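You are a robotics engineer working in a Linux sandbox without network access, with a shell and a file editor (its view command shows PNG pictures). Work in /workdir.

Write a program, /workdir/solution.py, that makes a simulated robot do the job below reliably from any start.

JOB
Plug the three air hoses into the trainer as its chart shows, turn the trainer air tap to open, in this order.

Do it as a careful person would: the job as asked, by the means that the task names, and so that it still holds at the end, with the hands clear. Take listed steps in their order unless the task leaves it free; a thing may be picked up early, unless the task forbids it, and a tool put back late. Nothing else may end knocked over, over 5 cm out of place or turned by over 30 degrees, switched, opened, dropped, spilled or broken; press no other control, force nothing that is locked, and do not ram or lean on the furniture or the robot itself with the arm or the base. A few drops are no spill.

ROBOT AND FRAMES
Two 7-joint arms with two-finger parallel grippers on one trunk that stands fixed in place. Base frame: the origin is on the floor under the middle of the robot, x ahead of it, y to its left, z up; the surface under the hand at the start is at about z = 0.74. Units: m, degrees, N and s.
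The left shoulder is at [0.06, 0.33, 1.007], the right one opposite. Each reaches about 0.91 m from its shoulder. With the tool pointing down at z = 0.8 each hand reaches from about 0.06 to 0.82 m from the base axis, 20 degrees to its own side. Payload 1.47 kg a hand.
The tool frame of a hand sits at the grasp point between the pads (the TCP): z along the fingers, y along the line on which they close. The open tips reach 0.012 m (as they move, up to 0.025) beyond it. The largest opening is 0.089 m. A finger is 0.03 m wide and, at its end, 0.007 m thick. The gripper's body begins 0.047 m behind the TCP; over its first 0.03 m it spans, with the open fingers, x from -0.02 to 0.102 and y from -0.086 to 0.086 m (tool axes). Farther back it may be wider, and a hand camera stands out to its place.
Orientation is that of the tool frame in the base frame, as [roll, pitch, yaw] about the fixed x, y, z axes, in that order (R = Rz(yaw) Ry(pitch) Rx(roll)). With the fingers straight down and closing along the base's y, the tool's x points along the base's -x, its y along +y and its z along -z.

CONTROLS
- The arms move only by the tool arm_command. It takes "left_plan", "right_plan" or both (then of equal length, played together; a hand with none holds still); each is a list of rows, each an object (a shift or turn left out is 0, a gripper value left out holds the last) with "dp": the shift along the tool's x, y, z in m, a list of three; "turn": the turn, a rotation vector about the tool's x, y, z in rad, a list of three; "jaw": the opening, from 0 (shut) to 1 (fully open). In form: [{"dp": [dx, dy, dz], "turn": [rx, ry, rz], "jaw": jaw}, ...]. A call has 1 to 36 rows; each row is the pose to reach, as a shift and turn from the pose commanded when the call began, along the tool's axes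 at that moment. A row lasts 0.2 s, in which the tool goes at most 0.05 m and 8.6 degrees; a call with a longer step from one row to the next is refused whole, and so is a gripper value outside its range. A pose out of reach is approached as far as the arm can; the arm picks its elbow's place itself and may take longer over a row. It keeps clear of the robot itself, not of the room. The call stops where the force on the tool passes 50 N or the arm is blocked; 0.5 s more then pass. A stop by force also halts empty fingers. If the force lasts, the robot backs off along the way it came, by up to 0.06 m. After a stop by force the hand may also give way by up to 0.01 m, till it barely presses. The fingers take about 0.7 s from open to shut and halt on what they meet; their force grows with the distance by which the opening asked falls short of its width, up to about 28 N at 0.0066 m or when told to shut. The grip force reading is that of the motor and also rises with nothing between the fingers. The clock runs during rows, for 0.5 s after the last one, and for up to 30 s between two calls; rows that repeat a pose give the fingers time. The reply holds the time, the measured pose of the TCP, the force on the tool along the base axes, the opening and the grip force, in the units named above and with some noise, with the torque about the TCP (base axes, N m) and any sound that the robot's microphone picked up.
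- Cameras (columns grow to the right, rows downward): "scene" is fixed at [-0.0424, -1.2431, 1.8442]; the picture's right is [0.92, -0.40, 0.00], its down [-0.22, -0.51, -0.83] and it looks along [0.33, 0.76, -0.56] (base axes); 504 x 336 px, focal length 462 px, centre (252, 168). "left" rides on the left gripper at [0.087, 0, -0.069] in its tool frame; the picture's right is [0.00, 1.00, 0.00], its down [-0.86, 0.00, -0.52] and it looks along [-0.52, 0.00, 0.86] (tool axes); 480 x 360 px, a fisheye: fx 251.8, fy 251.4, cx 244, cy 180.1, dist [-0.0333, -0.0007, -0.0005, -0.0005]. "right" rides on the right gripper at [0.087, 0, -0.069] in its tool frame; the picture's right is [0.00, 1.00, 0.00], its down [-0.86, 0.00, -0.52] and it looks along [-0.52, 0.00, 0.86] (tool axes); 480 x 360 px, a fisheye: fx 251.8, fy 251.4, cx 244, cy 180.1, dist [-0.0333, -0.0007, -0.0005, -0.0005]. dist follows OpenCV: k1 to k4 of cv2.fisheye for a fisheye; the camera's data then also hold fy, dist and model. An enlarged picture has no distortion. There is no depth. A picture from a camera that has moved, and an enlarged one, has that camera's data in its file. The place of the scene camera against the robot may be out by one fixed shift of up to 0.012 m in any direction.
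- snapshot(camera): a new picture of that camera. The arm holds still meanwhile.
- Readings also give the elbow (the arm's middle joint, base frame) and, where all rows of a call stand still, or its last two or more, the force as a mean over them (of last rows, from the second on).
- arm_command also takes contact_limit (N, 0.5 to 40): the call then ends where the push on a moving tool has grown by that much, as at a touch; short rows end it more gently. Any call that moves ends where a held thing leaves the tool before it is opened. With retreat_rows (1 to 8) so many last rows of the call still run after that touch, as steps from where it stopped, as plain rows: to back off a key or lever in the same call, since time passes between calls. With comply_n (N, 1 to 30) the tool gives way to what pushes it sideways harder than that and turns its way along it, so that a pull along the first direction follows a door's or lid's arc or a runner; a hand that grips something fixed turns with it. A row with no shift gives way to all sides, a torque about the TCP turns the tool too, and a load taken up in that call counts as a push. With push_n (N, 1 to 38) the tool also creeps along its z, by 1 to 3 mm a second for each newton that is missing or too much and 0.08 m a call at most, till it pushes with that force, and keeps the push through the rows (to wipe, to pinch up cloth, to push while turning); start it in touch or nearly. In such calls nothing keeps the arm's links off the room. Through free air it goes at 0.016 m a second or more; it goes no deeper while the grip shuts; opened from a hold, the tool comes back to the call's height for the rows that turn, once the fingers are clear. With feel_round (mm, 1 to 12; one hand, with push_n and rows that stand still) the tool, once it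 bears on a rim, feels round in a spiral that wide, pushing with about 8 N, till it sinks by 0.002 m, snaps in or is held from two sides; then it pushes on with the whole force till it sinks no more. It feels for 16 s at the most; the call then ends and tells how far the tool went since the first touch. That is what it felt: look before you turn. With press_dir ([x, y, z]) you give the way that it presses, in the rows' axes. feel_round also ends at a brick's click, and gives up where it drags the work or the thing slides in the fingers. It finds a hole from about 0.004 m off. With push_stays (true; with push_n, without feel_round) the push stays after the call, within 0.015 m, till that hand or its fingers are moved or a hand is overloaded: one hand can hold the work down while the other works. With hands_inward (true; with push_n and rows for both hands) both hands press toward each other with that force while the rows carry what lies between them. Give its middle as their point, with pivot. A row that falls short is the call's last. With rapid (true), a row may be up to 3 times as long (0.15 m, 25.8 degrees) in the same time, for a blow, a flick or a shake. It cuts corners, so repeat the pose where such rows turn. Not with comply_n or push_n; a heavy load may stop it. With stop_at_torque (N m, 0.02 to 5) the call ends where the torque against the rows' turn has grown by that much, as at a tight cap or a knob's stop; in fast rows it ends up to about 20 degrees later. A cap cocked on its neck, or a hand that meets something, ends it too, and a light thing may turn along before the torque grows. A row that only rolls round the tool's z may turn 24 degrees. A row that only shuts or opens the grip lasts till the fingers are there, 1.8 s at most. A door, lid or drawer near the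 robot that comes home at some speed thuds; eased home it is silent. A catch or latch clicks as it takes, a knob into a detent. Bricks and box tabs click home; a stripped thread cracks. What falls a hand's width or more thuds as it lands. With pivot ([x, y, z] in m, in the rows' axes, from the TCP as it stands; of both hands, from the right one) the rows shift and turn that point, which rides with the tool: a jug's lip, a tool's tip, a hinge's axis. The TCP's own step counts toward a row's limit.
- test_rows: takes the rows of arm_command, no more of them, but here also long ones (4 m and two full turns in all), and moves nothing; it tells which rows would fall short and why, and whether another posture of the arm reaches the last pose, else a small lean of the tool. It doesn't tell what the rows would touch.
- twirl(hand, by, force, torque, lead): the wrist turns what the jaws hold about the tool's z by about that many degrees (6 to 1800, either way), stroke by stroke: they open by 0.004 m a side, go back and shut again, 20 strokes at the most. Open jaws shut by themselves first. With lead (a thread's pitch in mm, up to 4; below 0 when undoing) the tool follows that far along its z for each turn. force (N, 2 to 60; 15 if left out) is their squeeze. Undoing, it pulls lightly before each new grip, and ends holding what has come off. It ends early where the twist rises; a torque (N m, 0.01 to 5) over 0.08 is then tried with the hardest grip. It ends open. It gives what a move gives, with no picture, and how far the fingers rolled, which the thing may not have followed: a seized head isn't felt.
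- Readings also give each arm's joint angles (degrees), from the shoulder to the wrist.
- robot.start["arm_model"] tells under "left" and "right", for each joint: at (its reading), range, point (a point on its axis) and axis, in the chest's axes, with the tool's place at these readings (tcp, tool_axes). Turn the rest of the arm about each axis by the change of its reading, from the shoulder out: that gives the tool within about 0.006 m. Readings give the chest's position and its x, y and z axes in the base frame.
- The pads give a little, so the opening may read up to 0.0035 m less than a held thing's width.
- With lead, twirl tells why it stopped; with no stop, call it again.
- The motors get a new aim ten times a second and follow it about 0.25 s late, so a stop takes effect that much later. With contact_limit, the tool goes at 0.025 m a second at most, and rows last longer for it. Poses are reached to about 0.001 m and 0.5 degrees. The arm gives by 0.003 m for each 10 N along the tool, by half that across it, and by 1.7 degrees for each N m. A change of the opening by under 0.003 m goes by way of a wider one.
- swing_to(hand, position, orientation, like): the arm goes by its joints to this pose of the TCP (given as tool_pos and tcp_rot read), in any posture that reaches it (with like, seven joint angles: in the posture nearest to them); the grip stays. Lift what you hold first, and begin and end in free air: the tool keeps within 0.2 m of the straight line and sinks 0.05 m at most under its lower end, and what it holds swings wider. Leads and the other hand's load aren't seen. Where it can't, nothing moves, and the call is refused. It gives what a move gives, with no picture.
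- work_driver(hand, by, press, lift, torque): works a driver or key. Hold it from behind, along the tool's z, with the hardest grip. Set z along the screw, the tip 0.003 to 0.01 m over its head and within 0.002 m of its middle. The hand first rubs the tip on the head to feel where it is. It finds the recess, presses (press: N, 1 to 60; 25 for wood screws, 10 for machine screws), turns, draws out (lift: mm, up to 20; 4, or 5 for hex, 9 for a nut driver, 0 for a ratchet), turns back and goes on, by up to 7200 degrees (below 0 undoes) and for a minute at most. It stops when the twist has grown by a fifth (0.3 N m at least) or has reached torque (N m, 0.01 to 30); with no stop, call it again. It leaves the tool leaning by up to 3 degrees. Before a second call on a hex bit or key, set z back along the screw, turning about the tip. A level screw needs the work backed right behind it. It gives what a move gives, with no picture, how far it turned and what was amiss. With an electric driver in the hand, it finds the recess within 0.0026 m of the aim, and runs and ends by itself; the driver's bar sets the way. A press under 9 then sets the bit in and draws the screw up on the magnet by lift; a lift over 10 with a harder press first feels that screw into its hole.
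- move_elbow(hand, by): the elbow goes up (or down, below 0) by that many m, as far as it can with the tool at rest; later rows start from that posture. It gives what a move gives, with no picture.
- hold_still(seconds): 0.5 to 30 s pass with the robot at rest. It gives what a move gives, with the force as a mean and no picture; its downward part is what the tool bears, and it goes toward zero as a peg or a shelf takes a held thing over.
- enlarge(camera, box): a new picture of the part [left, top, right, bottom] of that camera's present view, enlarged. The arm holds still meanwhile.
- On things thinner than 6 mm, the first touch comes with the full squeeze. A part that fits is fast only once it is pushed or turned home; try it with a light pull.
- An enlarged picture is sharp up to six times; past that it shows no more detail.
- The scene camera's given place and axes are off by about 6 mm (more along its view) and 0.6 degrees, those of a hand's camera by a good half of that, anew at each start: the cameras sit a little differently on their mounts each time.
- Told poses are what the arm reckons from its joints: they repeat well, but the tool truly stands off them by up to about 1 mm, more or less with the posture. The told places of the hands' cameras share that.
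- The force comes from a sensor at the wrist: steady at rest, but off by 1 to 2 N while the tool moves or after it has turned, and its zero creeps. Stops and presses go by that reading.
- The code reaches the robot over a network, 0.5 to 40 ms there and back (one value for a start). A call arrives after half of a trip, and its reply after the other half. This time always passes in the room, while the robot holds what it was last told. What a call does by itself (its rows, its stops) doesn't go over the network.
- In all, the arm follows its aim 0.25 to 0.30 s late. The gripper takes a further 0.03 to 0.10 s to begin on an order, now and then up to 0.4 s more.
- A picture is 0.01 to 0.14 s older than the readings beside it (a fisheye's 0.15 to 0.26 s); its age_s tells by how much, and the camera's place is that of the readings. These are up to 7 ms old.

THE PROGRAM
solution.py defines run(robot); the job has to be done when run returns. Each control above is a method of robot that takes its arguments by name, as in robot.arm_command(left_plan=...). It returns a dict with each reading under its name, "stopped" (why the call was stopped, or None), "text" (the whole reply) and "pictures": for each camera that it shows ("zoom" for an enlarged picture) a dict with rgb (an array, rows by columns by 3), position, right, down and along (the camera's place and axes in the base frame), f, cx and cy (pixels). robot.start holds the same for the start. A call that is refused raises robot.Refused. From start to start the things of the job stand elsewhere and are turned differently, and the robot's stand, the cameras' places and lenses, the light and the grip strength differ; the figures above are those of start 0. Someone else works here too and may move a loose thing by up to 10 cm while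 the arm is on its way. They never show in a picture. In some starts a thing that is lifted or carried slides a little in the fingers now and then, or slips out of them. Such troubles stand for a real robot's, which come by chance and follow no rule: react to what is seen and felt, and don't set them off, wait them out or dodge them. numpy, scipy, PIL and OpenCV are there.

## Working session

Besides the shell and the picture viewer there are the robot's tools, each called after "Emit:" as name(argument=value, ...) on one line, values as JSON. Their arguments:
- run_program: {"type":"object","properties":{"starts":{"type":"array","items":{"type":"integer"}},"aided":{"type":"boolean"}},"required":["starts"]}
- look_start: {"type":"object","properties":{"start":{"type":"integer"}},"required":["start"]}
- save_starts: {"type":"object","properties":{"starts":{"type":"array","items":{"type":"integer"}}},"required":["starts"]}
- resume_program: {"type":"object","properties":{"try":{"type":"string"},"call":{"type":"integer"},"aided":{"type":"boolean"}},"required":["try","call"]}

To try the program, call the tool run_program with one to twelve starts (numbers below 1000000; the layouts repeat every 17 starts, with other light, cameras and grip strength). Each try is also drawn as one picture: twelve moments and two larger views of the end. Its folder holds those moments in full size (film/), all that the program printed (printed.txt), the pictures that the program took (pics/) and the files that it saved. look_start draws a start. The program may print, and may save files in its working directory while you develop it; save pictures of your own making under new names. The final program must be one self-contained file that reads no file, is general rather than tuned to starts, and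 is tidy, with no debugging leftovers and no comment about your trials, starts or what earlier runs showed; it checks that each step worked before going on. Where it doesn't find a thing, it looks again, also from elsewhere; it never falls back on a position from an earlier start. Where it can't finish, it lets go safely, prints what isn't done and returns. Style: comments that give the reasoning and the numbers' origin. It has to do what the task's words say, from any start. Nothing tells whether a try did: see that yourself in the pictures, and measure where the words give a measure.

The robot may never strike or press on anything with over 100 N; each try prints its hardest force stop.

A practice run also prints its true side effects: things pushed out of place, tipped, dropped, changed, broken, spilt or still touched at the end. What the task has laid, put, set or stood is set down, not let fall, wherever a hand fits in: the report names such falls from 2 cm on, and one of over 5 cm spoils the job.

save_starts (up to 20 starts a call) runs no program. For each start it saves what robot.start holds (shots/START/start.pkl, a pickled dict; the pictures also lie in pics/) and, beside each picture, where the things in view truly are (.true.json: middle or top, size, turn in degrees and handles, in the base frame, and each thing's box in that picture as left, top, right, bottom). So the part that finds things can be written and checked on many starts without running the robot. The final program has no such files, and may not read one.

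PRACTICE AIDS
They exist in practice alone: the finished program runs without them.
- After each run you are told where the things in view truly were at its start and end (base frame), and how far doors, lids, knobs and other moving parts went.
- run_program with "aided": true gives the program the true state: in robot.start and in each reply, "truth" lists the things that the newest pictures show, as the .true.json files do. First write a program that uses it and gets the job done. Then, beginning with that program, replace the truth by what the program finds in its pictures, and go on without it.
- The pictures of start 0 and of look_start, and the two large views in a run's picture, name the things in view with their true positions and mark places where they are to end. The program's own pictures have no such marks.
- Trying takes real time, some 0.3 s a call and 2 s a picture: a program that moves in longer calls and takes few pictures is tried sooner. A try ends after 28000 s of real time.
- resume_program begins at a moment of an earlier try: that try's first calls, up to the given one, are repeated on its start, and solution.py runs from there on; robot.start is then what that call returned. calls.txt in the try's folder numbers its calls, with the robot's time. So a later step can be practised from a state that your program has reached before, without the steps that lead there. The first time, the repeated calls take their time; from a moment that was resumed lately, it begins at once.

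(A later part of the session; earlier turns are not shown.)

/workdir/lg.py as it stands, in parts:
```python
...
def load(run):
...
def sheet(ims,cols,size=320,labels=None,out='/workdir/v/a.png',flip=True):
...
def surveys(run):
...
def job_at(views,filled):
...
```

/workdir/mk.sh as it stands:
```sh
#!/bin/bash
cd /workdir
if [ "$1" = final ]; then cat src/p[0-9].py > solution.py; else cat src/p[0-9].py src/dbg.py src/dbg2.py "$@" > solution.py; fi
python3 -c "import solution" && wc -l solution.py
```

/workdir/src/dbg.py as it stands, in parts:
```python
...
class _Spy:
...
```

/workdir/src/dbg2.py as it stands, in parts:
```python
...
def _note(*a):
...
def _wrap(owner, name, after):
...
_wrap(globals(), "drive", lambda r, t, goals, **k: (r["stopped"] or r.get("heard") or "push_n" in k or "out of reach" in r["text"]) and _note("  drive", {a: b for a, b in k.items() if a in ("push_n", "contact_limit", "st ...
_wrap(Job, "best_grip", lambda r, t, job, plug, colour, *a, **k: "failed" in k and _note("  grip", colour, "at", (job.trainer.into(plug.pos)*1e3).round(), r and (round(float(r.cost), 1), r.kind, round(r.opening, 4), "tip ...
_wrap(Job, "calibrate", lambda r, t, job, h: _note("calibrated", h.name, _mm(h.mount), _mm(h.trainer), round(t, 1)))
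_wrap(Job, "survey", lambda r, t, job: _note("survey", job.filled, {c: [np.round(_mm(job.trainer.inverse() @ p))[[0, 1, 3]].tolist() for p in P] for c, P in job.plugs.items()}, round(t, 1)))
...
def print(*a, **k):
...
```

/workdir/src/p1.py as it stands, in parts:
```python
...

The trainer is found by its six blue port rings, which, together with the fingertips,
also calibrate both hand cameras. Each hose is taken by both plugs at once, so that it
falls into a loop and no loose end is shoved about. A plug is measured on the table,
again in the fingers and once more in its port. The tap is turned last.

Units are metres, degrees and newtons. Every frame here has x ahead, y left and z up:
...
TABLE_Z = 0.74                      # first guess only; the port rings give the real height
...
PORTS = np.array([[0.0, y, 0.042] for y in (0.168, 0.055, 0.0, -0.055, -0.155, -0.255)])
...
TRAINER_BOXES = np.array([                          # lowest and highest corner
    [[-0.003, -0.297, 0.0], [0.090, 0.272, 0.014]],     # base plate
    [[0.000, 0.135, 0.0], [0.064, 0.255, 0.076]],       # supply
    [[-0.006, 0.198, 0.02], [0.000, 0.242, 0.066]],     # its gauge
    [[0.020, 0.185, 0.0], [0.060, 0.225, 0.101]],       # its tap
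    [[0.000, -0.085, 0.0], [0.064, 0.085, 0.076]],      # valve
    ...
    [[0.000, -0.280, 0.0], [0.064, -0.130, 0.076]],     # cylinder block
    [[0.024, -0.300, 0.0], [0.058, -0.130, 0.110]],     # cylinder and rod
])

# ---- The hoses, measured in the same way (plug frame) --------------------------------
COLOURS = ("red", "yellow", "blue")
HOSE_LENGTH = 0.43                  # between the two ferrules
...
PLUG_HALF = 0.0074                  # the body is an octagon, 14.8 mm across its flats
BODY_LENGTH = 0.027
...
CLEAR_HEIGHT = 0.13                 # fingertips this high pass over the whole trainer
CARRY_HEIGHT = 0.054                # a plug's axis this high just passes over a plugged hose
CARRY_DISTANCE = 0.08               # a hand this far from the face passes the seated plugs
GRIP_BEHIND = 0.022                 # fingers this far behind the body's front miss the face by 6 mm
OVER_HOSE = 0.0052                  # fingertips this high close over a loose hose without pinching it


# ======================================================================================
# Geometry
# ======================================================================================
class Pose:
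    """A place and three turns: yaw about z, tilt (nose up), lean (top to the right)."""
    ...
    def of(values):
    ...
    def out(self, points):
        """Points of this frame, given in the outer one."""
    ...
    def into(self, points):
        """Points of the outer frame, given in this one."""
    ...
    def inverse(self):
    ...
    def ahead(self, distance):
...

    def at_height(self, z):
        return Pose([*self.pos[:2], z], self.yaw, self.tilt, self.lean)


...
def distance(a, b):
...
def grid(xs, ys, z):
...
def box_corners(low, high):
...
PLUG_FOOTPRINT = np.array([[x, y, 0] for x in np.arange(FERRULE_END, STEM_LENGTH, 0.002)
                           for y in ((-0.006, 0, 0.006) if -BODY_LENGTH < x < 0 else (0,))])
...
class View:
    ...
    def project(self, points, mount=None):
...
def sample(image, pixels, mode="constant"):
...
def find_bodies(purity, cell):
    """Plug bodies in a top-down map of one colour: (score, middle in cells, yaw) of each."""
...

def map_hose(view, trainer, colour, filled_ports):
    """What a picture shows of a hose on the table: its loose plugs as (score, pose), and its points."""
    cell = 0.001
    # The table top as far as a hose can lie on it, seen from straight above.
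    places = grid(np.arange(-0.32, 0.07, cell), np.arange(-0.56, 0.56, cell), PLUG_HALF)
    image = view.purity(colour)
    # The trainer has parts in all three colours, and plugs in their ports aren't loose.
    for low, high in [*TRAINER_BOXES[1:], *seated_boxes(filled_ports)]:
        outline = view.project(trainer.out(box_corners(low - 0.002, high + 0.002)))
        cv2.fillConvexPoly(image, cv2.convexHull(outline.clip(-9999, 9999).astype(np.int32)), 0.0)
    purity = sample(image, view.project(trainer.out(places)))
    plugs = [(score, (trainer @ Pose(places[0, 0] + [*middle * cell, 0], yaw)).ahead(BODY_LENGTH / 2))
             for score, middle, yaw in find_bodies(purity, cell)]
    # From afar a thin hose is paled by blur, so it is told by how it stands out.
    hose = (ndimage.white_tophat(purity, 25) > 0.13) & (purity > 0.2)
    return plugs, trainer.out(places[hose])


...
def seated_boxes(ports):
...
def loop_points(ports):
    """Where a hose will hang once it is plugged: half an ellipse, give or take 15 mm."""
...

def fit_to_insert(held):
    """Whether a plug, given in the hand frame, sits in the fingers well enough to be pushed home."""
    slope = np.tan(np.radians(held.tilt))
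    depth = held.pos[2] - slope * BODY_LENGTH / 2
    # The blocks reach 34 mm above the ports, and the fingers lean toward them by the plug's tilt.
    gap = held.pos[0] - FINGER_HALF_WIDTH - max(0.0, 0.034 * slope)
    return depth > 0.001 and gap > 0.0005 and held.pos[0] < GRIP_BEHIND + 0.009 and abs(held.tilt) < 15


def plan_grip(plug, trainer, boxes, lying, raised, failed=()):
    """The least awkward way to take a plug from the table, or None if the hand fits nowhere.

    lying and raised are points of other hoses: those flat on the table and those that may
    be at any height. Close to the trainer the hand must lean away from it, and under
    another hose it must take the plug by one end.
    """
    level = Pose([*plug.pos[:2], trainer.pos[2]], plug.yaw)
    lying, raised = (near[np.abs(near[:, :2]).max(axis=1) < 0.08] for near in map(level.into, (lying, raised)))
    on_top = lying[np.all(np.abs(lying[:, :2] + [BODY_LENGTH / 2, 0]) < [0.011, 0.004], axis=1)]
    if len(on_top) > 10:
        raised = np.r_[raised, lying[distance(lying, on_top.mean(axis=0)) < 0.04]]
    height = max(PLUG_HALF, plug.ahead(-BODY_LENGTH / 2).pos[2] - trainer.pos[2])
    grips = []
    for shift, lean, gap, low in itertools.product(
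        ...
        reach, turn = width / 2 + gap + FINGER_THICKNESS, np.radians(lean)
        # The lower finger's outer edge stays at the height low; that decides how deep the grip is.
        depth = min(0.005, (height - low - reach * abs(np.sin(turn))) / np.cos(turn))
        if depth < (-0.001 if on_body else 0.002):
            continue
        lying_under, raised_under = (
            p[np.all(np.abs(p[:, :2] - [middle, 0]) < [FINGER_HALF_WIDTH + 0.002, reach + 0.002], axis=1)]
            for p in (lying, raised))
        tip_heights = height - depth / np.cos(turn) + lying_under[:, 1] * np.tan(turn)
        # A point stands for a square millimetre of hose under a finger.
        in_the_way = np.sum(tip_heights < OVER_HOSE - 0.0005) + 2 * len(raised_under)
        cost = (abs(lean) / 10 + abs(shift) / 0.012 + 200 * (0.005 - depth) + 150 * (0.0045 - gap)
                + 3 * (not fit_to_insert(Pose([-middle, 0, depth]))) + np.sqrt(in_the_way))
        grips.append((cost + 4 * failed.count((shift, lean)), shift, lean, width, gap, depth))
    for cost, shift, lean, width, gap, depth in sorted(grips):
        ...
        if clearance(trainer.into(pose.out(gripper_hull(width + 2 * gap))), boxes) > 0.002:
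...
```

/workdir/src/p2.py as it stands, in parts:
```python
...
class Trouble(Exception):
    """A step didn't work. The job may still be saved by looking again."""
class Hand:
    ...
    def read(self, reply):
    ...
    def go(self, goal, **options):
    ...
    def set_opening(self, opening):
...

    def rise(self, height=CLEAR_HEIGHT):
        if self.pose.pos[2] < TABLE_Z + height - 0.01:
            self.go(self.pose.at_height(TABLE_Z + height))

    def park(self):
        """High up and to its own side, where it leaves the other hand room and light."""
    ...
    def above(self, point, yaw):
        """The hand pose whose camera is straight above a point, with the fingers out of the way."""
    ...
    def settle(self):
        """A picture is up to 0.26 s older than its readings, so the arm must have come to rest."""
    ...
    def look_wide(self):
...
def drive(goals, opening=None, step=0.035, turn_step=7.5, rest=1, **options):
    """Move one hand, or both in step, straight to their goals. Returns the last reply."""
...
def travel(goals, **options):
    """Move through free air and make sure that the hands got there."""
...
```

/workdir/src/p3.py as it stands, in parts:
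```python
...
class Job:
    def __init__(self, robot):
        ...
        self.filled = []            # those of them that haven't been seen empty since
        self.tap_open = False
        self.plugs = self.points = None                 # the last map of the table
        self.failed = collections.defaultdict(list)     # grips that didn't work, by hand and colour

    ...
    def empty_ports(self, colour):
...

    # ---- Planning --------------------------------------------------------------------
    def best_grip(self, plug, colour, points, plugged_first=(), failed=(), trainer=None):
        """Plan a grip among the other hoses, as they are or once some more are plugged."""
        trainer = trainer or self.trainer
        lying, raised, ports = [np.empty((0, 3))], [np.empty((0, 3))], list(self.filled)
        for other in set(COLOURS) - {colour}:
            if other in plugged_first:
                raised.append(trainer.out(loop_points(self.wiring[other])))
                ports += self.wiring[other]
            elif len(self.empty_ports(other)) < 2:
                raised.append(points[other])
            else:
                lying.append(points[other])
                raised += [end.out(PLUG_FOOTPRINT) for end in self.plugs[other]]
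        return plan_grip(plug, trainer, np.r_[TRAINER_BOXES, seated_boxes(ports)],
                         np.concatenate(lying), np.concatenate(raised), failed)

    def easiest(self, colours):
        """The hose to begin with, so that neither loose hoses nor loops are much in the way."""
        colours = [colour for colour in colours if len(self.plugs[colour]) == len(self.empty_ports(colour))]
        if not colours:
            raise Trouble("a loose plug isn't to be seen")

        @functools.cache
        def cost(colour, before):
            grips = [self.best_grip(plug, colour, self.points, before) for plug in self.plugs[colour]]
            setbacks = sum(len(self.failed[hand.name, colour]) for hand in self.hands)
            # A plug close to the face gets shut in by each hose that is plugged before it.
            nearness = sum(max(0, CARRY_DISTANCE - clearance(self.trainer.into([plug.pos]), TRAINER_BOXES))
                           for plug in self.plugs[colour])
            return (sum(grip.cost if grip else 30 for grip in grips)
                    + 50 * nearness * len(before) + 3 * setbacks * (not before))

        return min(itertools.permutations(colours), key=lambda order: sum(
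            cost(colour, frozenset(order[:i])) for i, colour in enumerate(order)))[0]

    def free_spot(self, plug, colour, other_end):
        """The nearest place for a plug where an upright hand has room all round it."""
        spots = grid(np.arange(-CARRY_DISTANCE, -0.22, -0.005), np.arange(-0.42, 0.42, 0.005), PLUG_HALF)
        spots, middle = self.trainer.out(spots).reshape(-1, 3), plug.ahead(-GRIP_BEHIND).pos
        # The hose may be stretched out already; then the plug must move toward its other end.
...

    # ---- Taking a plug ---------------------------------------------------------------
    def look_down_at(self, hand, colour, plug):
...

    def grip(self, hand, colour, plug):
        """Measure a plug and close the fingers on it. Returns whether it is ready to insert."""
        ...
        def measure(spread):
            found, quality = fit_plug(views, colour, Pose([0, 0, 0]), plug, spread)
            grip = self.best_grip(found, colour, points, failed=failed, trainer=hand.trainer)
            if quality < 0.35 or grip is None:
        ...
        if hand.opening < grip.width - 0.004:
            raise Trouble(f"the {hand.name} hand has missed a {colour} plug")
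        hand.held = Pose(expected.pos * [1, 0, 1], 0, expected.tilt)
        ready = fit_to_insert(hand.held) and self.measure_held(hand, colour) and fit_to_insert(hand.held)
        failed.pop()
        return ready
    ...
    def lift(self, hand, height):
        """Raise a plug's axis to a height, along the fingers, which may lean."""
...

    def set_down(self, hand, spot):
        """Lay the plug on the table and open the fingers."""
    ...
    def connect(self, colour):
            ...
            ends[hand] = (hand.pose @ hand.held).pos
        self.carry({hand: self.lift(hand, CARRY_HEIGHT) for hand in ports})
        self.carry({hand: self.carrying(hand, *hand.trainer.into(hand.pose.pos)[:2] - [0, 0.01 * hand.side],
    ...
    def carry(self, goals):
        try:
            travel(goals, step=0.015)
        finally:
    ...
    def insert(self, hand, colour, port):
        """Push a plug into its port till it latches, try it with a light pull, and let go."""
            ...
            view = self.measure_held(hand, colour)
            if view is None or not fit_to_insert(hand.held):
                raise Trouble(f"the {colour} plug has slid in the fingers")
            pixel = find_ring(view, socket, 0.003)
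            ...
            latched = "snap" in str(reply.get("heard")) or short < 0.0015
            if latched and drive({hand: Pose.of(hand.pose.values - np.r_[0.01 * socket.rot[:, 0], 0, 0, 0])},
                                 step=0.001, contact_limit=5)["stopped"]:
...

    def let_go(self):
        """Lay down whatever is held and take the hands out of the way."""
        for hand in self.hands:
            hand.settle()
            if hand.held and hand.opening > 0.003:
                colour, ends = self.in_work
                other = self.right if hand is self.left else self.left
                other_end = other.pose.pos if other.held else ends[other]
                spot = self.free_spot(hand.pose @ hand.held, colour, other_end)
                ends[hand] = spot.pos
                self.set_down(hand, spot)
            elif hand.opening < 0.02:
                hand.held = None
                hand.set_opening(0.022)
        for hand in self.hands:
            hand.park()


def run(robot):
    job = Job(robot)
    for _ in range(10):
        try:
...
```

```bash
cd /workdir && cp -r src src_v1 && python3 - <<'E'
import re
p=open('src/p1.py').read()
def rep(s,a,b):
    assert s.count(a)==1,(s.count(a),a)
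    return s.replace(a,b)
p=rep(p,'''The trainer is found by its six blue port rings, which, together with the fingertips,
also calibrate both hand cameras. Each hose is taken by both plugs at once, so that it
falls into a loop and no loose end is shoved about. A plug is measured on the table,
again in the fingers and once more in its port. The tap is turned last.
''','''The trainer is found by its six blue port rings, which also calibrate both hand cameras,
and the chart is read for the two ports of each colour. Each hose is taken by both plugs
at once, so that it falls into a loop and no loose end is shoved about. A plug is measured
on the table and again in the fingers, pushed in till it latches and tried with a light
pull. The tap is turned only once all six plugs are seen in their ports.
''')
p=rep(p,'''    [[0.024, -0.300, 0.0], [0.058, -0.130, 0.110]],     # cylinder and rod
])
''','''    [[0.024, -0.300, 0.0], [0.058, -0.130, 0.110]],     # cylinder and rod
])
TABLE_FRONT = -0.225                                # the trainer is bolted on this far from the edge
''')
p=rep(p,'''without pinching it
''','''without pinching it
SNAG_FORCE = 8                      # a slack hose pulls with 2 N at most; about 50 N tear a plug out
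''')
a=p.index('def map_hose(');b=p.index('# ======================================================================================\n# Choosing a grip')
p=p[:a]+'''def map_view(view, trainer, filled_ports):
    """What a picture shows of each hose: its colour, its loose plugs as (score, pose), its points."""
    cell = 0.001
    # The table top, and a little beyond its edge, as if seen from straight above.
    places = grid(np.arange(TABLE_FRONT - 0.08, 0.07, cell), np.arange(-0.56, 0.56, cell), PLUG_HALF)
    # The trainer has parts in all three colours, and plugs in their ports aren't loose.
    free = np.ones(view.rgb.shape[:2], np.float32)
    for low, high in [*TRAINER_BOXES[1:], *seated_boxes(filled_ports)]:
        outline = view.project(trainer.out(box_corners(low - 0.002, high + 0.002)))
        cv2.fillConvexPoly(free, cv2.convexHull(outline.clip(-9999, 9999).astype(np.int32)), 0.0)
    pixels = view.project(trainer.out(places))
    purities = [sample(view.purity(colour) * free, pixels) for colour in COLOURS]
    for colour, purity in zip(COLOURS, purities):
        # A plug goes on under another hose that lies across it.
        hidden = ndimage.binary_dilation(np.max(purities, axis=0) > np.maximum(purity, 0.38), iterations=2)
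        whole = np.where(hidden, ndimage.grey_closing(purity, 11), purity)
        plugs = [(score, (trainer @ Pose(places[0, 0] + [*middle * cell, 0], yaw)).ahead(BODY_LENGTH / 2))
                 for score, middle, yaw in find_bodies(whole, cell)]
        # From afar a thin hose is paled by blur, so it is told by how it stands out.
        hose = (ndimage.white_tophat(purity, 25) > 0.13) & (purity > 0.2)
        yield colour, plugs, trainer.out(places[hose])


def map_table(views, trainer, filled_ports):
    """For each colour its loose plugs, clearest first, and all points of that colour."""
    found, parts, plugs = (collections.defaultdict(list) for _ in range(3))
    for view in views:
        for colour, seen, points in map_view(view, trainer, filled_ports):
            found[colour] += seen
            parts[colour].append(points)
    for colour in COLOURS:
        for _, plug in sorted(found[colour], key=lambda item: -item[0]):
            if all(distance(plug.pos, other.pos) > 0.04 for other in plugs[colour]):
                plugs[colour].append(plug)
    return plugs, {colour: np.concatenate(parts[colour]) for colour in COLOURS}


'''+p[b:]
p=rep(p,'''def fit_to_insert(held):
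    """Whether a plug, given in the hand frame, sits in the fingers well enough to be pushed home."""
''','''def fit_to_insert(held, least_depth=0.001):
    """Whether a plug, given in the hand frame, sits in the fingers well enough to be pushed home.

    The depth is how far the fingertips reach below its axis; its side flats are 6 mm high.
    """
''')
p=rep(p,"return depth > 0.001 and gap > 0.0005 and held.pos[0] < GRIP_BEHIND + 0.009 and abs(held.tilt) < 15",
 "return depth > least_depth and gap > 0.0005 and held.pos[0] < GRIP_BEHIND + 0.009 and abs(held.tilt) < 15")
p=rep(p,'def plan_grip(plug, trainer, boxes, lying, raised, failed=()):','def plan_grip(plug, trainer, boxes, lying, raised, failed=(), relaid=0):')
p=rep(p,'''    another hose it must take the plug by one end.
''','''    another hose it must take the plug by one end and lay it elsewhere. Kinds of grip that
    have failed count for less, and so does laying the plug elsewhere yet again.
''')
p=rep(p,'''        tip_heights = height - depth / np.cos(turn) + lying_under[:, 1] * np.tan(turn)
''','''        tip_heights = height - depth / np.cos(turn) + np.r_[lying_under, raised_under][:, 1] * np.tan(turn)
''')
p=rep(p,"+ 2 * len(raised_under)","+ 1.5 * len(raised_under)")
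p=rep(p,"+ 3 * (not fit_to_insert(","+ (3 + 3 * relaid) * (not fit_to_insert(")
open('src/p1.py','w').write(p)

p=open('src/p2.py').read()
p=rep(p,'''    def rise(self, height=CLEAR_HEIGHT):
        if self.pose.pos[2] < TABLE_Z + height - 0.01:
            self.go(self.pose.at_height(TABLE_Z + height))
''','''    def rise(self):
        """Straight up. A hose that has caught on a finger is given slack till it drops off."""
        for _ in range(4):
            low, high = self.pose, self.pose.at_height(TABLE_Z + CLEAR_HEIGHT)
            if low.pos[2] > high.pos[2] - 0.01 or not drive({self: high}, contact_limit=SNAG_FORCE)["stopped"]:
                return
            pull = self.force * [1, 1, 0] / max(np.linalg.norm(self.force), 1.0)
            drive({self: Pose.of(self.pose.values + np.r_[0.02 * pull, 0, 0, 0])}, contact_limit=SNAG_FORCE)
        raise Trouble(f"something holds the {self.name} hand down")
''')
open('src/p2.py','w').write(p)

p=open('src/p3.py').read()
p=rep(p,'''        self.tap_open = False
''','''        self.tap_open = False
        self.in_hand = None         # the colour of the hose that was last taken
''')
a=p.index('    # ---- Planning');b=p.index('    # ---- Taking a plug')
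p=p[:a]+'''    # ---- Planning --------------------------------------------------------------------
    def surroundings(self, colour, points, plugged_first=()):
        """What a grip has to avoid (see plan_grip), as things are or once some more hoses are plugged."""
        lying, raised, ports = [np.empty((0, 3))], [np.empty((0, 3))], list(self.filled)
        for other in set(COLOURS) - {colour}:
            hose = points[other]
            if other in plugged_first:
                hose = self.trainer.out(loop_points(self.wiring[other]))
                ports += self.wiring[other]
            else:
                raised += [end.out(PLUG_FOOTPRINT) for end in self.plugs[other]]
            # A hose leaves its port level and takes about 0.16 m to come down to the table.
            aloft = (self.trainer.into(hose)[:, 0] > -0.16) & any(port in ports for port in self.wiring[other])
            lying.append(hose[~aloft])
            raised.append(hose[aloft])
        return np.r_[TRAINER_BOXES, seated_boxes(ports)], np.concatenate(lying), np.concatenate(raised)

    def difficulty(self, colour, plugged_first):
        """How awkward a hose is to take once some others are plugged, in the units of a grip's cost."""
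        total = 0.0
        for plug in self.plugs[colour]:
            grip = plan_grip(plug, self.trainer, *self.surroundings(colour, self.points, plugged_first))
            cost = grip.cost if grip else 30
            # Inside a loop there is little room to lay a plug elsewhere, least of all near the face.
            x, y, _ = self.trainer.into(plug.pos)
            spans = [PORTS[self.wiring[other], 1] for other in plugged_first]
            loops = sum(right - 0.01 < y < left + 0.01 for left, right in spans)
            total += cost + loops * (1 + cost / 2 + 80 * max(0, x + CARRY_DISTANCE))
        # Another hose's plug that rests on this hose would be carried off with it.
        hose = cKDTree(self.points[colour])
        for other in set(COLOURS) - {colour, *plugged_first}:
            total += sum(3 * (hose.query(plug.out(PLUG_FOOTPRINT))[0].min() < 0.003) for plug in self.plugs[other])
        return total

    def easiest(self, colours):
        """The hose to begin with, so that neither loose hoses nor loops are much in the way."""
        colours = [colour for colour in colours if len(self.plugs[colour]) == len(self.empty_ports(colour))]
        if not colours:
            raise Trouble("a loose plug isn't to be seen")
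        difficulty = functools.cache(self.difficulty)

        def cost(order):
            # A hose that is half plugged comes first, unless it keeps giving trouble.
            setbacks = sum(len(self.failed[hand.name, order[0]]) for hand in self.hands)
            return (sum(difficulty(colour, frozenset(order[:i])) for i, colour in enumerate(order))
                    + 4 * setbacks + 6 * len(self.plugs[order[0]]))

        return min(itertools.permutations(colours), key=cost)[0]

    def free_spot(self, hand):
        """The nearest place for a held plug where an upright hand has room all round it."""
        plug = hand.pose @ hand.held
        middle = plug.ahead(-GRIP_BEHIND).at_height(self.trainer.pos[2] + PLUG_HALF).pos
        spots = self.trainer.out(grid(np.arange(-CARRY_DISTANCE, TABLE_FRONT + 0.045, -0.005),
                                      np.arange(-0.42, 0.42, 0.005), PLUG_HALF)).reshape(-1, 3)
        cost = distance(spots, middle)
        # If the hose's other end is held or plugged, it reaches only so far from there.
        fixed_ends = [other.pose.out(other.held.pos) for other in self.hands if other.held and other is not hand]
        fixed_ends += [self.trainer.out(PORTS[port]) for port in self.wiring[self.in_hand] if port in self.filled]
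        for end in fixed_ends:
            cost += 30 * (distance(spots, end) - HOSE_LENGTH - 0.045).clip(0)
        for other in set(COLOURS) - {self.in_hand}:
            hose = cKDTree(np.concatenate([self.points[other], *(p.out(PLUG_FOOTPRINT) for p in self.plugs[other])]))
            cost -= 8 * hose.query(spots, distance_upper_bound=0.04)[0].clip(0, 0.04)
            if len(self.empty_ports(other)) < 2:    # fingers that cross a plugged hose pull it taut
                way = np.linspace(middle, spots, 30) + (hand.pose.pos - middle) * [1, 1, 0]
                touching = np.isfinite(hose.query(way, distance_upper_bound=0.008)[0])
                cost += 60 * touching.mean(axis=0) * distance(spots, middle)
        return Pose(spots[cost.argmin()], plug.yaw).ahead(GRIP_BEHIND)

'''+p[b:]
p=rep(p,'def grip(self, hand, colour, plug):','def grip(self, hand, colour, plug, relaid):')
p=rep(p,"grip = self.best_grip(found, colour, points, failed=failed, trainer=hand.trainer)","grip = plan_grip(found, hand.trainer, *self.surroundings(colour, points), failed, relaid)")
p=rep(p,'''has missed a {colour} plug")
''','''has missed a {colour} plug")
        if hand.opening > 2 * PLUG_HALF + 0.0025:
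            raise Trouble(f"the {hand.name} hand has caught something along with a {colour} plug")
''')
a=p.index('    def set_down(');b=p.index('        self.carry({hand: self.lift(hand, CARRY_HEIGHT)')
p=p[:a]+'''    def set_down(self, hand):
        """Lay the held plug on a free spot of the table. Returns where it lies."""
        goal = self.free_spot(hand) @ Pose([-hand.held.pos[0], 0, -min(hand.held.pos[2], 0.005)])
        drive({hand: self.lift(hand, 0.025)}, contact_limit=SNAG_FORCE)
        start = hand.pose
        if drive({hand: goal.at_height(start.pos[2])}, step=0.004, contact_limit=SNAG_FORCE)["stopped"]:
            # A hose has come taut. Half of the way back it is slack again.
            drive({hand: Pose.of((start.values + hand.pose.values) / 2)}, contact_limit=SNAG_FORCE)
            goal = hand.pose.at_height(goal.pos[2])
        drive({hand: goal}, step=0.004, contact_limit=4)
        plug, hand.held = hand.pose @ hand.held, None
        hand.set_opening(hand.opening + 0.011)
        return plug

    def take(self, hand, colour, plug):
        """Get a plug into the fingers, ready to insert. An awkward one is first laid elsewhere."""
        for relaid in range(4):
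            if self.grip(hand, colour, plug, relaid):
                return
            plug = self.set_down(hand)
        raise Trouble(f"a {colour} plug can't be taken squarely")

    # ---- Plugging --------------------------------------------------------------------
    def connect(self, colour):
        """Plug a hose in: the left hand serves its left port, the right hand the other."""
        ports = {hand: port for hand, port in zip(self.hands, self.wiring[colour]) if port not in self.filled}
        plugs = dict(zip(ports, sorted(self.plugs[colour], key=lambda plug: -self.trainer.into(plug.pos)[1])))
        grips = {hand: plan_grip(plug, self.trainer, *self.surroundings(colour, self.points))
                 for hand, plug in plugs.items()}
        self.in_hand = colour
        for hand in self.hands:
            hand.park()
        # The more awkward plug comes first, while the other end is still free to follow it.
        for hand in sorted(ports, key=lambda hand: -grips[hand].cost if grips[hand] else -np.inf):
            self.take(hand, colour, plugs[hand])
'''+p[b:]
p=rep(p,"travel(goals, step=0.015)","travel(goals, step=0.015, contact_limit=SNAG_FORCE)")
a=p.index('    def let_go(');b=p.index('def run(')
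p=p[:a]+'''    def let_go(self):
        """Lay down whatever is held and take the hands out of the way."""
        for hand in self.hands:
            hand.settle()
            if hand.opening < 0.003:
                hand.held = None
            if hand.held is None and hand.opening < 0.022:
                hand.set_opening(hand.opening + 0.008)
        for hand in self.hands:
            if hand.held:
                self.set_down(hand)
        for hand in self.hands:
            hand.park()


'''+p[b:]
p=rep(p,"for _ in range(10):","for _ in range(12):")
open('src/p3.py','w').write(p)

p=open('src/dbg2.py').read()
a=p.index('_wrap(Job, "best_grip"');b=p.index('_wrap(Job, "calibrate"')
p=p[:a]+'''_wrap(globals(), "plan_grip", lambda r, t, plug, tr, *a: len(a) > 3 and _note("  grip at", (tr.into(plug.pos)*1e3).round(), r and (round(float(r.cost), 1), r.kind, round(r.opening, 4), "tip", round(float(r.pose.pos[2]-tr.pos[2])*1e3, 1))))
'''+p[b:]
open('src/dbg2.py','w').write(p)
E
grep -n "fit_to_insert" src/p3.py; python3 - <<'E'
p=open('/workdir/src/p3.py').read()
a='''            if view is None or not fit_to_insert(hand.held):
'''
b='''            # In the air the plug settles by up to a millimetre, which does no harm.
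            if view is None or not fit_to_insert(hand.held, least_depth=-0.0007):
'''
assert a in p
open('/workdir/src/p3.py','w').write(p.replace(a,b))
E
cat > t.py <<'E'
from lg import *
for s in (103,104,105,106,107,108,110,111,112,113,114,115):
    S=surveys(f'011_start{s}')
    t=time.time();j=job_at(S[0],[]);t=time.time()-t
    d=functools.cache(j.difficulty)
    print(s,round(t,1),[len(j.plugs[c]) for c in COLOURS],sorted((round(float(sum(d(c,frozenset(o[:i])) for i,c in enumerate(o))),1),''.join(c[0] for c in o)) for o in itertools.permutations(COLOURS)))
V=load('011_start114')
for v in V:
    if v.n in (228,230,304):
        P,_=map_table([v],v.hand.trainer,[1,3,5]);print(v.n,{c:[(v.hand.trainer.inverse()@p).values[[0,1,3]].round(3).tolist() for p in P[c]] for c in COLOURS})
E
python3 t.py
```

```text
245:        ready = fit_to_insert(hand.held) and self.measure_held(hand, colour) and fit_to_insert(hand.held)
329:            if view is None or not fit_to_insert(hand.held):
103 2.5 [2, 2, 2] [(7.6, 'bry'), (15.9, 'byr'), (16.2, 'rby'), (18.6, 'ybr'), (22.3, 'ryb'), (30.6, 'yrb')]
104 2.4 [2, 2, 2] [(4.6, 'bry'), (4.6, 'rby'), (6.2, 'ryb'), (10.2, 'byr'), (11.8, 'ybr'), (11.8, 'yrb')]
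105 1.9 [2, 2, 2] [(4.8, 'ryb'), (9.1, 'yrb'), (11.6, 'rby'), (13.9, 'ybr'), (16.2, 'bry'), (20.4, 'byr')]
106 2.7 [2, 2, 2] [(15.0, 'rby'), (15.1, 'bry'), (18.7, 'byr'), (24.6, 'ryb'), (24.6, 'ybr'), (28.2, 'yrb')]
107 2.5 [2, 2, 2] [(4.2, 'rby'), (10.9, 'bry'), (10.9, 'byr'), (14.5, 'ryb'), (14.5, 'yrb'), (18.2, 'ybr')]
108 1.8 [2, 2, 2] [(3.2, 'rby'), (4.8, 'ryb'), (4.8, 'yrb'), (11.8, 'bry'), (11.8, 'byr'), (13.4, 'ybr')]
110 2.3 [2, 2, 2] [(7.8, 'bry'), (8.9, 'rby'), (10.4, 'byr'), (18.1, 'ybr'), (18.8, 'ryb'), (21.4, 'yrb')]
111 1.6 [2, 2, 2] [(3.2, 'bry'), (11.6, 'byr'), (11.9, 'ybr'), (16.5, 'rby'), (19.6, 'ryb'), (27.9, 'yrb')]
112 2.3 [2, 2, 2] [(2.7, 'bry'), (8.9, 'ybr'), (9.5, 'byr'), (12.6, 'rby'), (14.8, 'ryb'), (21.6, 'yrb')]
113 2.2 [2, 2, 2] [(18.0, 'rby'), (19.4, 'ryb'), (20.5, 'bry'), (26.6, 'ybr'), (26.9, 'yrb'), (28.1, 'byr')]
114 2.6 [2, 2, 2] [(15.1, 'bry'), (15.6, 'byr'), (17.6, 'ybr'), (23.4, 'rby'), (25.8, 'ryb'), (26.2, 'yrb')]
115 2.1 [2, 2, 2] [(4.2, 'byr'), (7.6, 'bry'), (11.6, 'ybr'), (12.8, 'rby'), (17.0, 'yrb'), (18.6, 'ryb')]
228 {'red': [], 'yellow': [], 'blue': [[-0.108, -0.06, -124.0]]}
230 {'red': [[-0.044, -0.219, -24.0]], 'yellow': [], 'blue': [[-0.108, -0.059, -124.0]]}
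304 {'red': [], 'yellow': [], 'blue': [[-0.108, -0.06, -124.0]]}
```

```bash
cd /workdir && python3 - <<'E'
def rep(s,a,b):
    assert s.count(a)==1,(s.count(a),a)
    return s.replace(a,b)
p=open('src/p3.py').read()
p=rep(p,'''        ports = {hand: port for hand, port in zip(self.hands, self.wiring[colour]) if port not in self.filled}
        plugs = dict(zip(ports, sorted(self.plugs[colour], key=lambda plug: -self.trainer.into(plug.pos)[1])))
''','''        hands, ports = self.hands, self.empty_ports(colour)
        plugs = sorted(self.plugs[colour], key=lambda plug: -plug.pos[1])
        # A single plug, or one of two that leave no room for two grippers, is for the nearer hand.
        if distance(plugs[0].pos, plugs[-1].pos) < 0.25:
            hands = [self.left if (plugs[0].pos + self.trainer.out(PORTS[ports[0]]))[1] > 0 else self.right]
        ports, plugs = dict(zip(hands, ports)), dict(zip(hands, plugs))
''')
open('src/p3.py','w').write(p)
p=open('src/p1.py').read()
p=rep(p,"# the trainer is bolted on this far from the edge","# the edge of the table on which it is fixed")
open('src/p1.py','w').write(p)
E
cat > t.py <<'E'
from lg import *
import ast,multiprocessing as mp
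old={};exec(open('src_v1/p1.py').read(),old)
def one(s):
    run=f'011_start{s}';out=[]
    ins=[(int(l.split()[0]),int(l.split()[-1])) for l in open(f'runs/{run}/notes.txt') if 'INSERTED' in l]
    n=0
    for v in load(run):
        if v.tag in('survey','<listcomp>','look_down_at') and v.hand.trainer is not None and v.n<400:
            f=[p for k,p in ins if k<v.n];n+=1
            A,_=old['map_table']([v],v.hand.trainer,f);B,_=map_table([v],v.hand.trainer,f)
            for c in COLOURS:
                a,b=(sorted((v.hand.trainer.inverse()@p).values[[1,0,3]].round(3).tolist() for p in X[c]) for X in (A,B))
                if len(a)!=len(b) or (a and np.abs((np.array(a)-b)/[.003,.003,5]).max()>1): out.append((s,v.n,v.tag,c,a,b))
    return n,out
with mp.Pool(4) as P:
    for n,o in P.map(one,(103,104,105,106,107,108,110,111,112,113,114,115)):
        for x in o:print(x)
E
nproc; time python3 t.py
```

```text
2
(112, 181, 'survey', 'red', [[-0.25, -0.119, -92.0], [0.264, -0.1, 88.0]], [[-0.243, -0.117, -90.0], [0.264, -0.1, 88.0]])
(114, 228, 'look_down_at', 'blue', [], [[-0.06, -0.108, -124.0]])
(114, 230, 'look_down_at', 'blue', [], [[-0.059, -0.108, -124.0]])
(114, 304, 'look_down_at', 'blue', [[-0.065, -0.112, -124.0]], [[-0.06, -0.108, -124.0]])
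real	3m42.563s
user	6m7.828s
sys	0m48.999s
```

```bash
cd /workdir && cat >> src/dbg2.py <<'E'
def _resumed(r, t, job, robot):
    if robot.start["time"] > 5: job.latched = set(range(6))
_wrap(Job, "__init__", _resumed)
E
cat > src/x3.py <<'E'
def run(robot):
    job = Job(_Spy(robot))
    try:
        job.right.look_wide()
        job.right.rise()
    except Trouble as e: print(e)
    job.right.look_wide()
    r=robot.enlarge(camera="scene", box=[200,100,380,220])
E
./mk.sh src/x3.py; grep -n -E "^ *31[4-7]" runs/011_start114/calls.txt | cut -c1-150
```

```text
1176 solution.py
314:314 449.6 s arm_command
315:315 450.7 s arm_command
316:316 453.2 s arm_command
317:317 454.7 s arm_command
```

Emit:
resume_program(try="011_start114", call=316)

```text
start 114: the program ran to its end; ended at 467 s after 13 calls; force stops 1, the hardest at 50 N; side effects: at blue hose a is still touched; at yellow hose is still touched; picture: runs/012_start114/film.png
truly, at the start (base frame, m): blue air hose middle [0.565, 0.174, 0.743]; blue hose plug middle [0.57, 0.413, 0.747], turned -1.0 degrees; blue hose plug middle [0.559, -0.065, 0.747], turned -1.0 degrees; red air hose middle [0.515, 0.055, 0.743]; red hose plug middle [0.539, 0.293, 0.747], turned -6.0 degrees; red hose plug middle [0.488, -0.182, 0.747], turned -6.0 degrees; yellow air hose middle [0.46, -0.077, 0.743]; yellow hose plug middle [0.434, 0.161, 0.747], turned 6.0 degrees; yellow hose plug middle [0.483, -0.315, 0.747], turned 6.0 degrees; trainer air tap middle [0.626, 0.225, 0.828], turned to -0.0 degrees (shut 0.0, open 90.0)
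truly, at the end (base frame, m): blue air hose middle [0.549, 0.19, 0.743]; blue hose plug middle [0.505, 0.408, 0.748], turned 6.0 degrees; blue hose plug middle [0.459, 0.041, 0.747], turned -66.0 degrees; red air hose middle [0.456, -0.027, 0.759]; red hose plug middle [0.574, 0.075, 0.782], turned -90.0 degrees; red hose plug middle [0.574, -0.135, 0.782], turned 90.0 degrees; yellow air hose middle [0.493, -0.081, 0.821]; yellow hose plug middle [0.571, -0.034, 0.784], turned -92.0 degrees; yellow hose plug middle [0.572, -0.234, 0.782], turned 88.0 degrees; trainer air tap middle [0.626, 0.225, 0.828], turned to -0.0 degrees (shut 0.0, open 90.0); order parts tray middle [0.318, 0.76, 0.904], turned -90.0 degrees
truly, parts that move: trainer air tap turns from 0 (shut) to 90 (open) degrees: -0 at the start, -0 to -0 on the way, -0 at the end
```

```bash
cd /workdir && cut -c1-200 runs/012_start114/moves.txt; cat runs/012_start114/printed.txt; ls runs/012_start114/pics | tail -8; python3 - <<'E'
from lg import *
F=sorted(glob.glob('/workdir/runs/012_start114/pics/*.png'))[-3:]
sheet([np.array(Image.open(f).convert('RGB')) for f in F],3,480,flip=False)
E
```

```text
3 459.2 arm_c right 5 {'contact_limit': 8} [0.461, 0.0246, 0.8494] [175.5, 2.1, 47.2] F [3.4, -3.8, -2.6] T [-0.14, -0.04, -0.04] w 0.026 0.1 q [34.2, 21.7, 9.8, 108.9, -10.5, 52.0, 2.7] ["right joint
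4 460.6 arm_c right 2 {'contact_limit': 8} [0.4716, 0.0141, 0.8513] [175.7, 1.9, 47.4] F [0.6, -1.1, -0.4] T [-0.01, -0.01, 0.0] w 0.0257 0.1 q [32.7, 21.4, 9.6, 108.9, -10.1, 51.8, 0.5] ["right joint
5 463.0 arm_c right 3 {'contact_limit': 8} [0.4741, 0.0073, 0.8832] [175.1, 2.4, 46.7] F [2.5, -2.7, -3.2] T [-0.09, -0.07, -0.06] w 0.0257 0.1 q [32.3, 18.7, 9.6, 107.0, -9.8, 56.9, 0.3] ["right join
6 464.4 arm_c right 2 {'contact_limit': 8} [0.4838, -0.0015, 0.8846] [175.3, 2.3, 47.0] F [0.6, -0.3, -0.6] T [-0.07, 0.01, -0.01] w 0.0257 0.1 q [31.2, 18.8, 9.3, 106.7, -9.5, 56.8, -1.7] ["right joi
7 465.5 arm_c right 2 {'contact_limit': 8} [0.4837, -0.0034, 0.8935] [175.2, 2.5, 46.8] F [2.1, -2.0, -3.3] T [-0.12, -0.09, -0.05] w 0.0257 0.1 q [31.1, 18.1, 9.3, 106.1, -9.4, 58.2, -1.7] ["right jo
361_right.json
361_right.png
363_right.json
363_right.png
370_right.json
370_right.png
371_zoom.json
371_zoom.png
```

View /workdir/v/a.png

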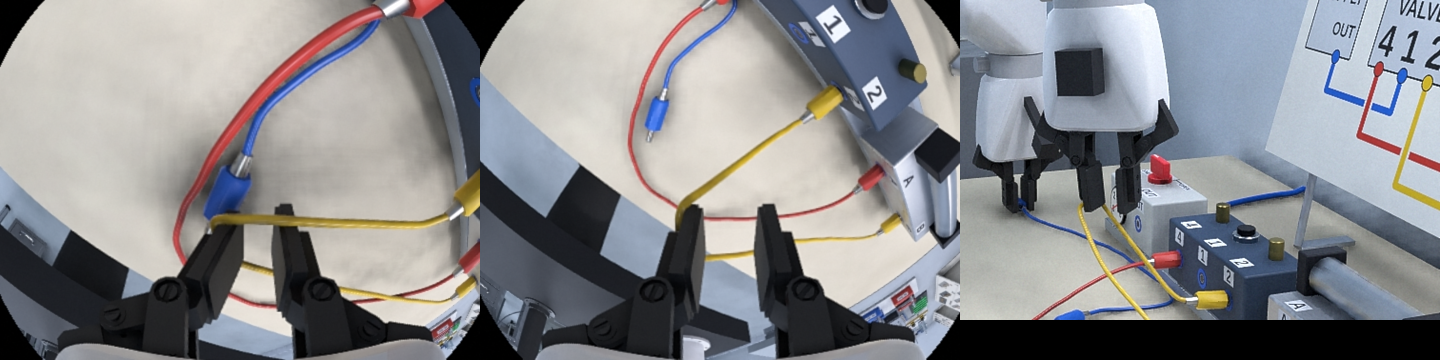

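```bash
cd /workdir && python3 - <<'E'
def rep(s,a,b):
    assert s.count(a)==1,(s.count(a),a)
    return s.replace(a,b)
p=open('src/p2.py').read()
a=p.index('    def rise(');b=p.index('    def park(')
p=p[:a]+'''    def rise(self):
        """Straight up. If a hose has caught round a finger, follow its pull out of the bend first."""
        if self.pose.pos[2] > TABLE_Z + CLEAR_HEIGHT - 0.01:
            return
        for _ in range(4):
            if not drive({self: self.pose.at_height(TABLE_Z + CLEAR_HEIGHT)}, contact_limit=SNAG_FORCE)["stopped"]:
                return
            pull = self.force * [1, 1, 0] / max(np.linalg.norm(self.force), 2.0)
            drive({self: self.pose.shifted(0.05 * pull)}, contact_limit=4)
        raise Trouble(f"something holds the {self.name} hand down")

'''+p[b:]
open('src/p2.py','w').write(p)
p=open('src/p1.py').read()
p=rep(p,'''    def at_height(self, z):''','''    def shifted(self, by):
        return Pose(self.pos + by, self.yaw, self.tilt, self.lean)

    def at_height(self, z):''')
open('src/p1.py','w').write(p)
p=open('src/p3.py').read()
p=rep(p,'''drive({hand: Pose.of(hand.pose.values - np.r_[0.01 * socket.rot[:, 0], 0, 0, 0])},''','''drive({hand: hand.pose.shifted(-0.01 * socket.rot[:, 0])},''')
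open('src/p3.py','w').write(p)
E
./mk.sh src/x3.py
```

```text
1180 solution.py
```

Emit:
resume_program(try="011_start114", call=316)

```text
start 114: the program ran to its end; ended at 465 s after 11 calls; force stops 0; side effects: at blue hose a is still touched; picture: runs/013_start114/film.png
truly, at the start (base frame, m): blue air hose middle [0.565, 0.174, 0.743]; blue hose plug middle [0.57, 0.413, 0.747], turned -1.0 degrees; blue hose plug middle [0.559, -0.065, 0.747], turned -1.0 degrees; red air hose middle [0.515, 0.055, 0.743]; red hose plug middle [0.539, 0.293, 0.747], turned -6.0 degrees; red hose plug middle [0.488, -0.182, 0.747], turned -6.0 degrees; yellow air hose middle [0.46, -0.077, 0.743]; yellow hose plug middle [0.434, 0.161, 0.747], turned 6.0 degrees; yellow hose plug middle [0.483, -0.315, 0.747], turned 6.0 degrees; trainer air tap middle [0.626, 0.225, 0.828], turned to -0.0 degrees (shut 0.0, open 90.0)
truly, at the end (base frame, m): blue air hose middle [0.549, 0.19, 0.743]; blue hose plug middle [0.505, 0.408, 0.748], turned 6.0 degrees; blue hose plug middle [0.459, 0.041, 0.747], turned -66.0 degrees; red air hose middle [0.456, -0.028, 0.758]; red hose plug middle [0.574, 0.075, 0.782], turned -90.0 degrees; red hose plug middle [0.574, -0.135, 0.782], turned 90.0 degrees; yellow air hose middle [0.477, -0.081, 0.765]; yellow hose plug middle [0.572, -0.034, 0.782], turned -91.0 degrees; yellow hose plug middle [0.572, -0.234, 0.782], turned 88.0 degrees; trainer air tap middle [0.626, 0.225, 0.828], turned to -0.0 degrees (shut 0.0, open 90.0); order parts tray middle [0.318, 0.76, 0.904], turned -90.0 degrees
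truly, parts that move: trainer air tap turns from 0 (shut) to 90 (open) degrees: -0 at the start, -0 to -0 on the way, -0 at the end
```

```bash
cd /workdir && ./mk.sh
```

```text
1172 solution.py
```

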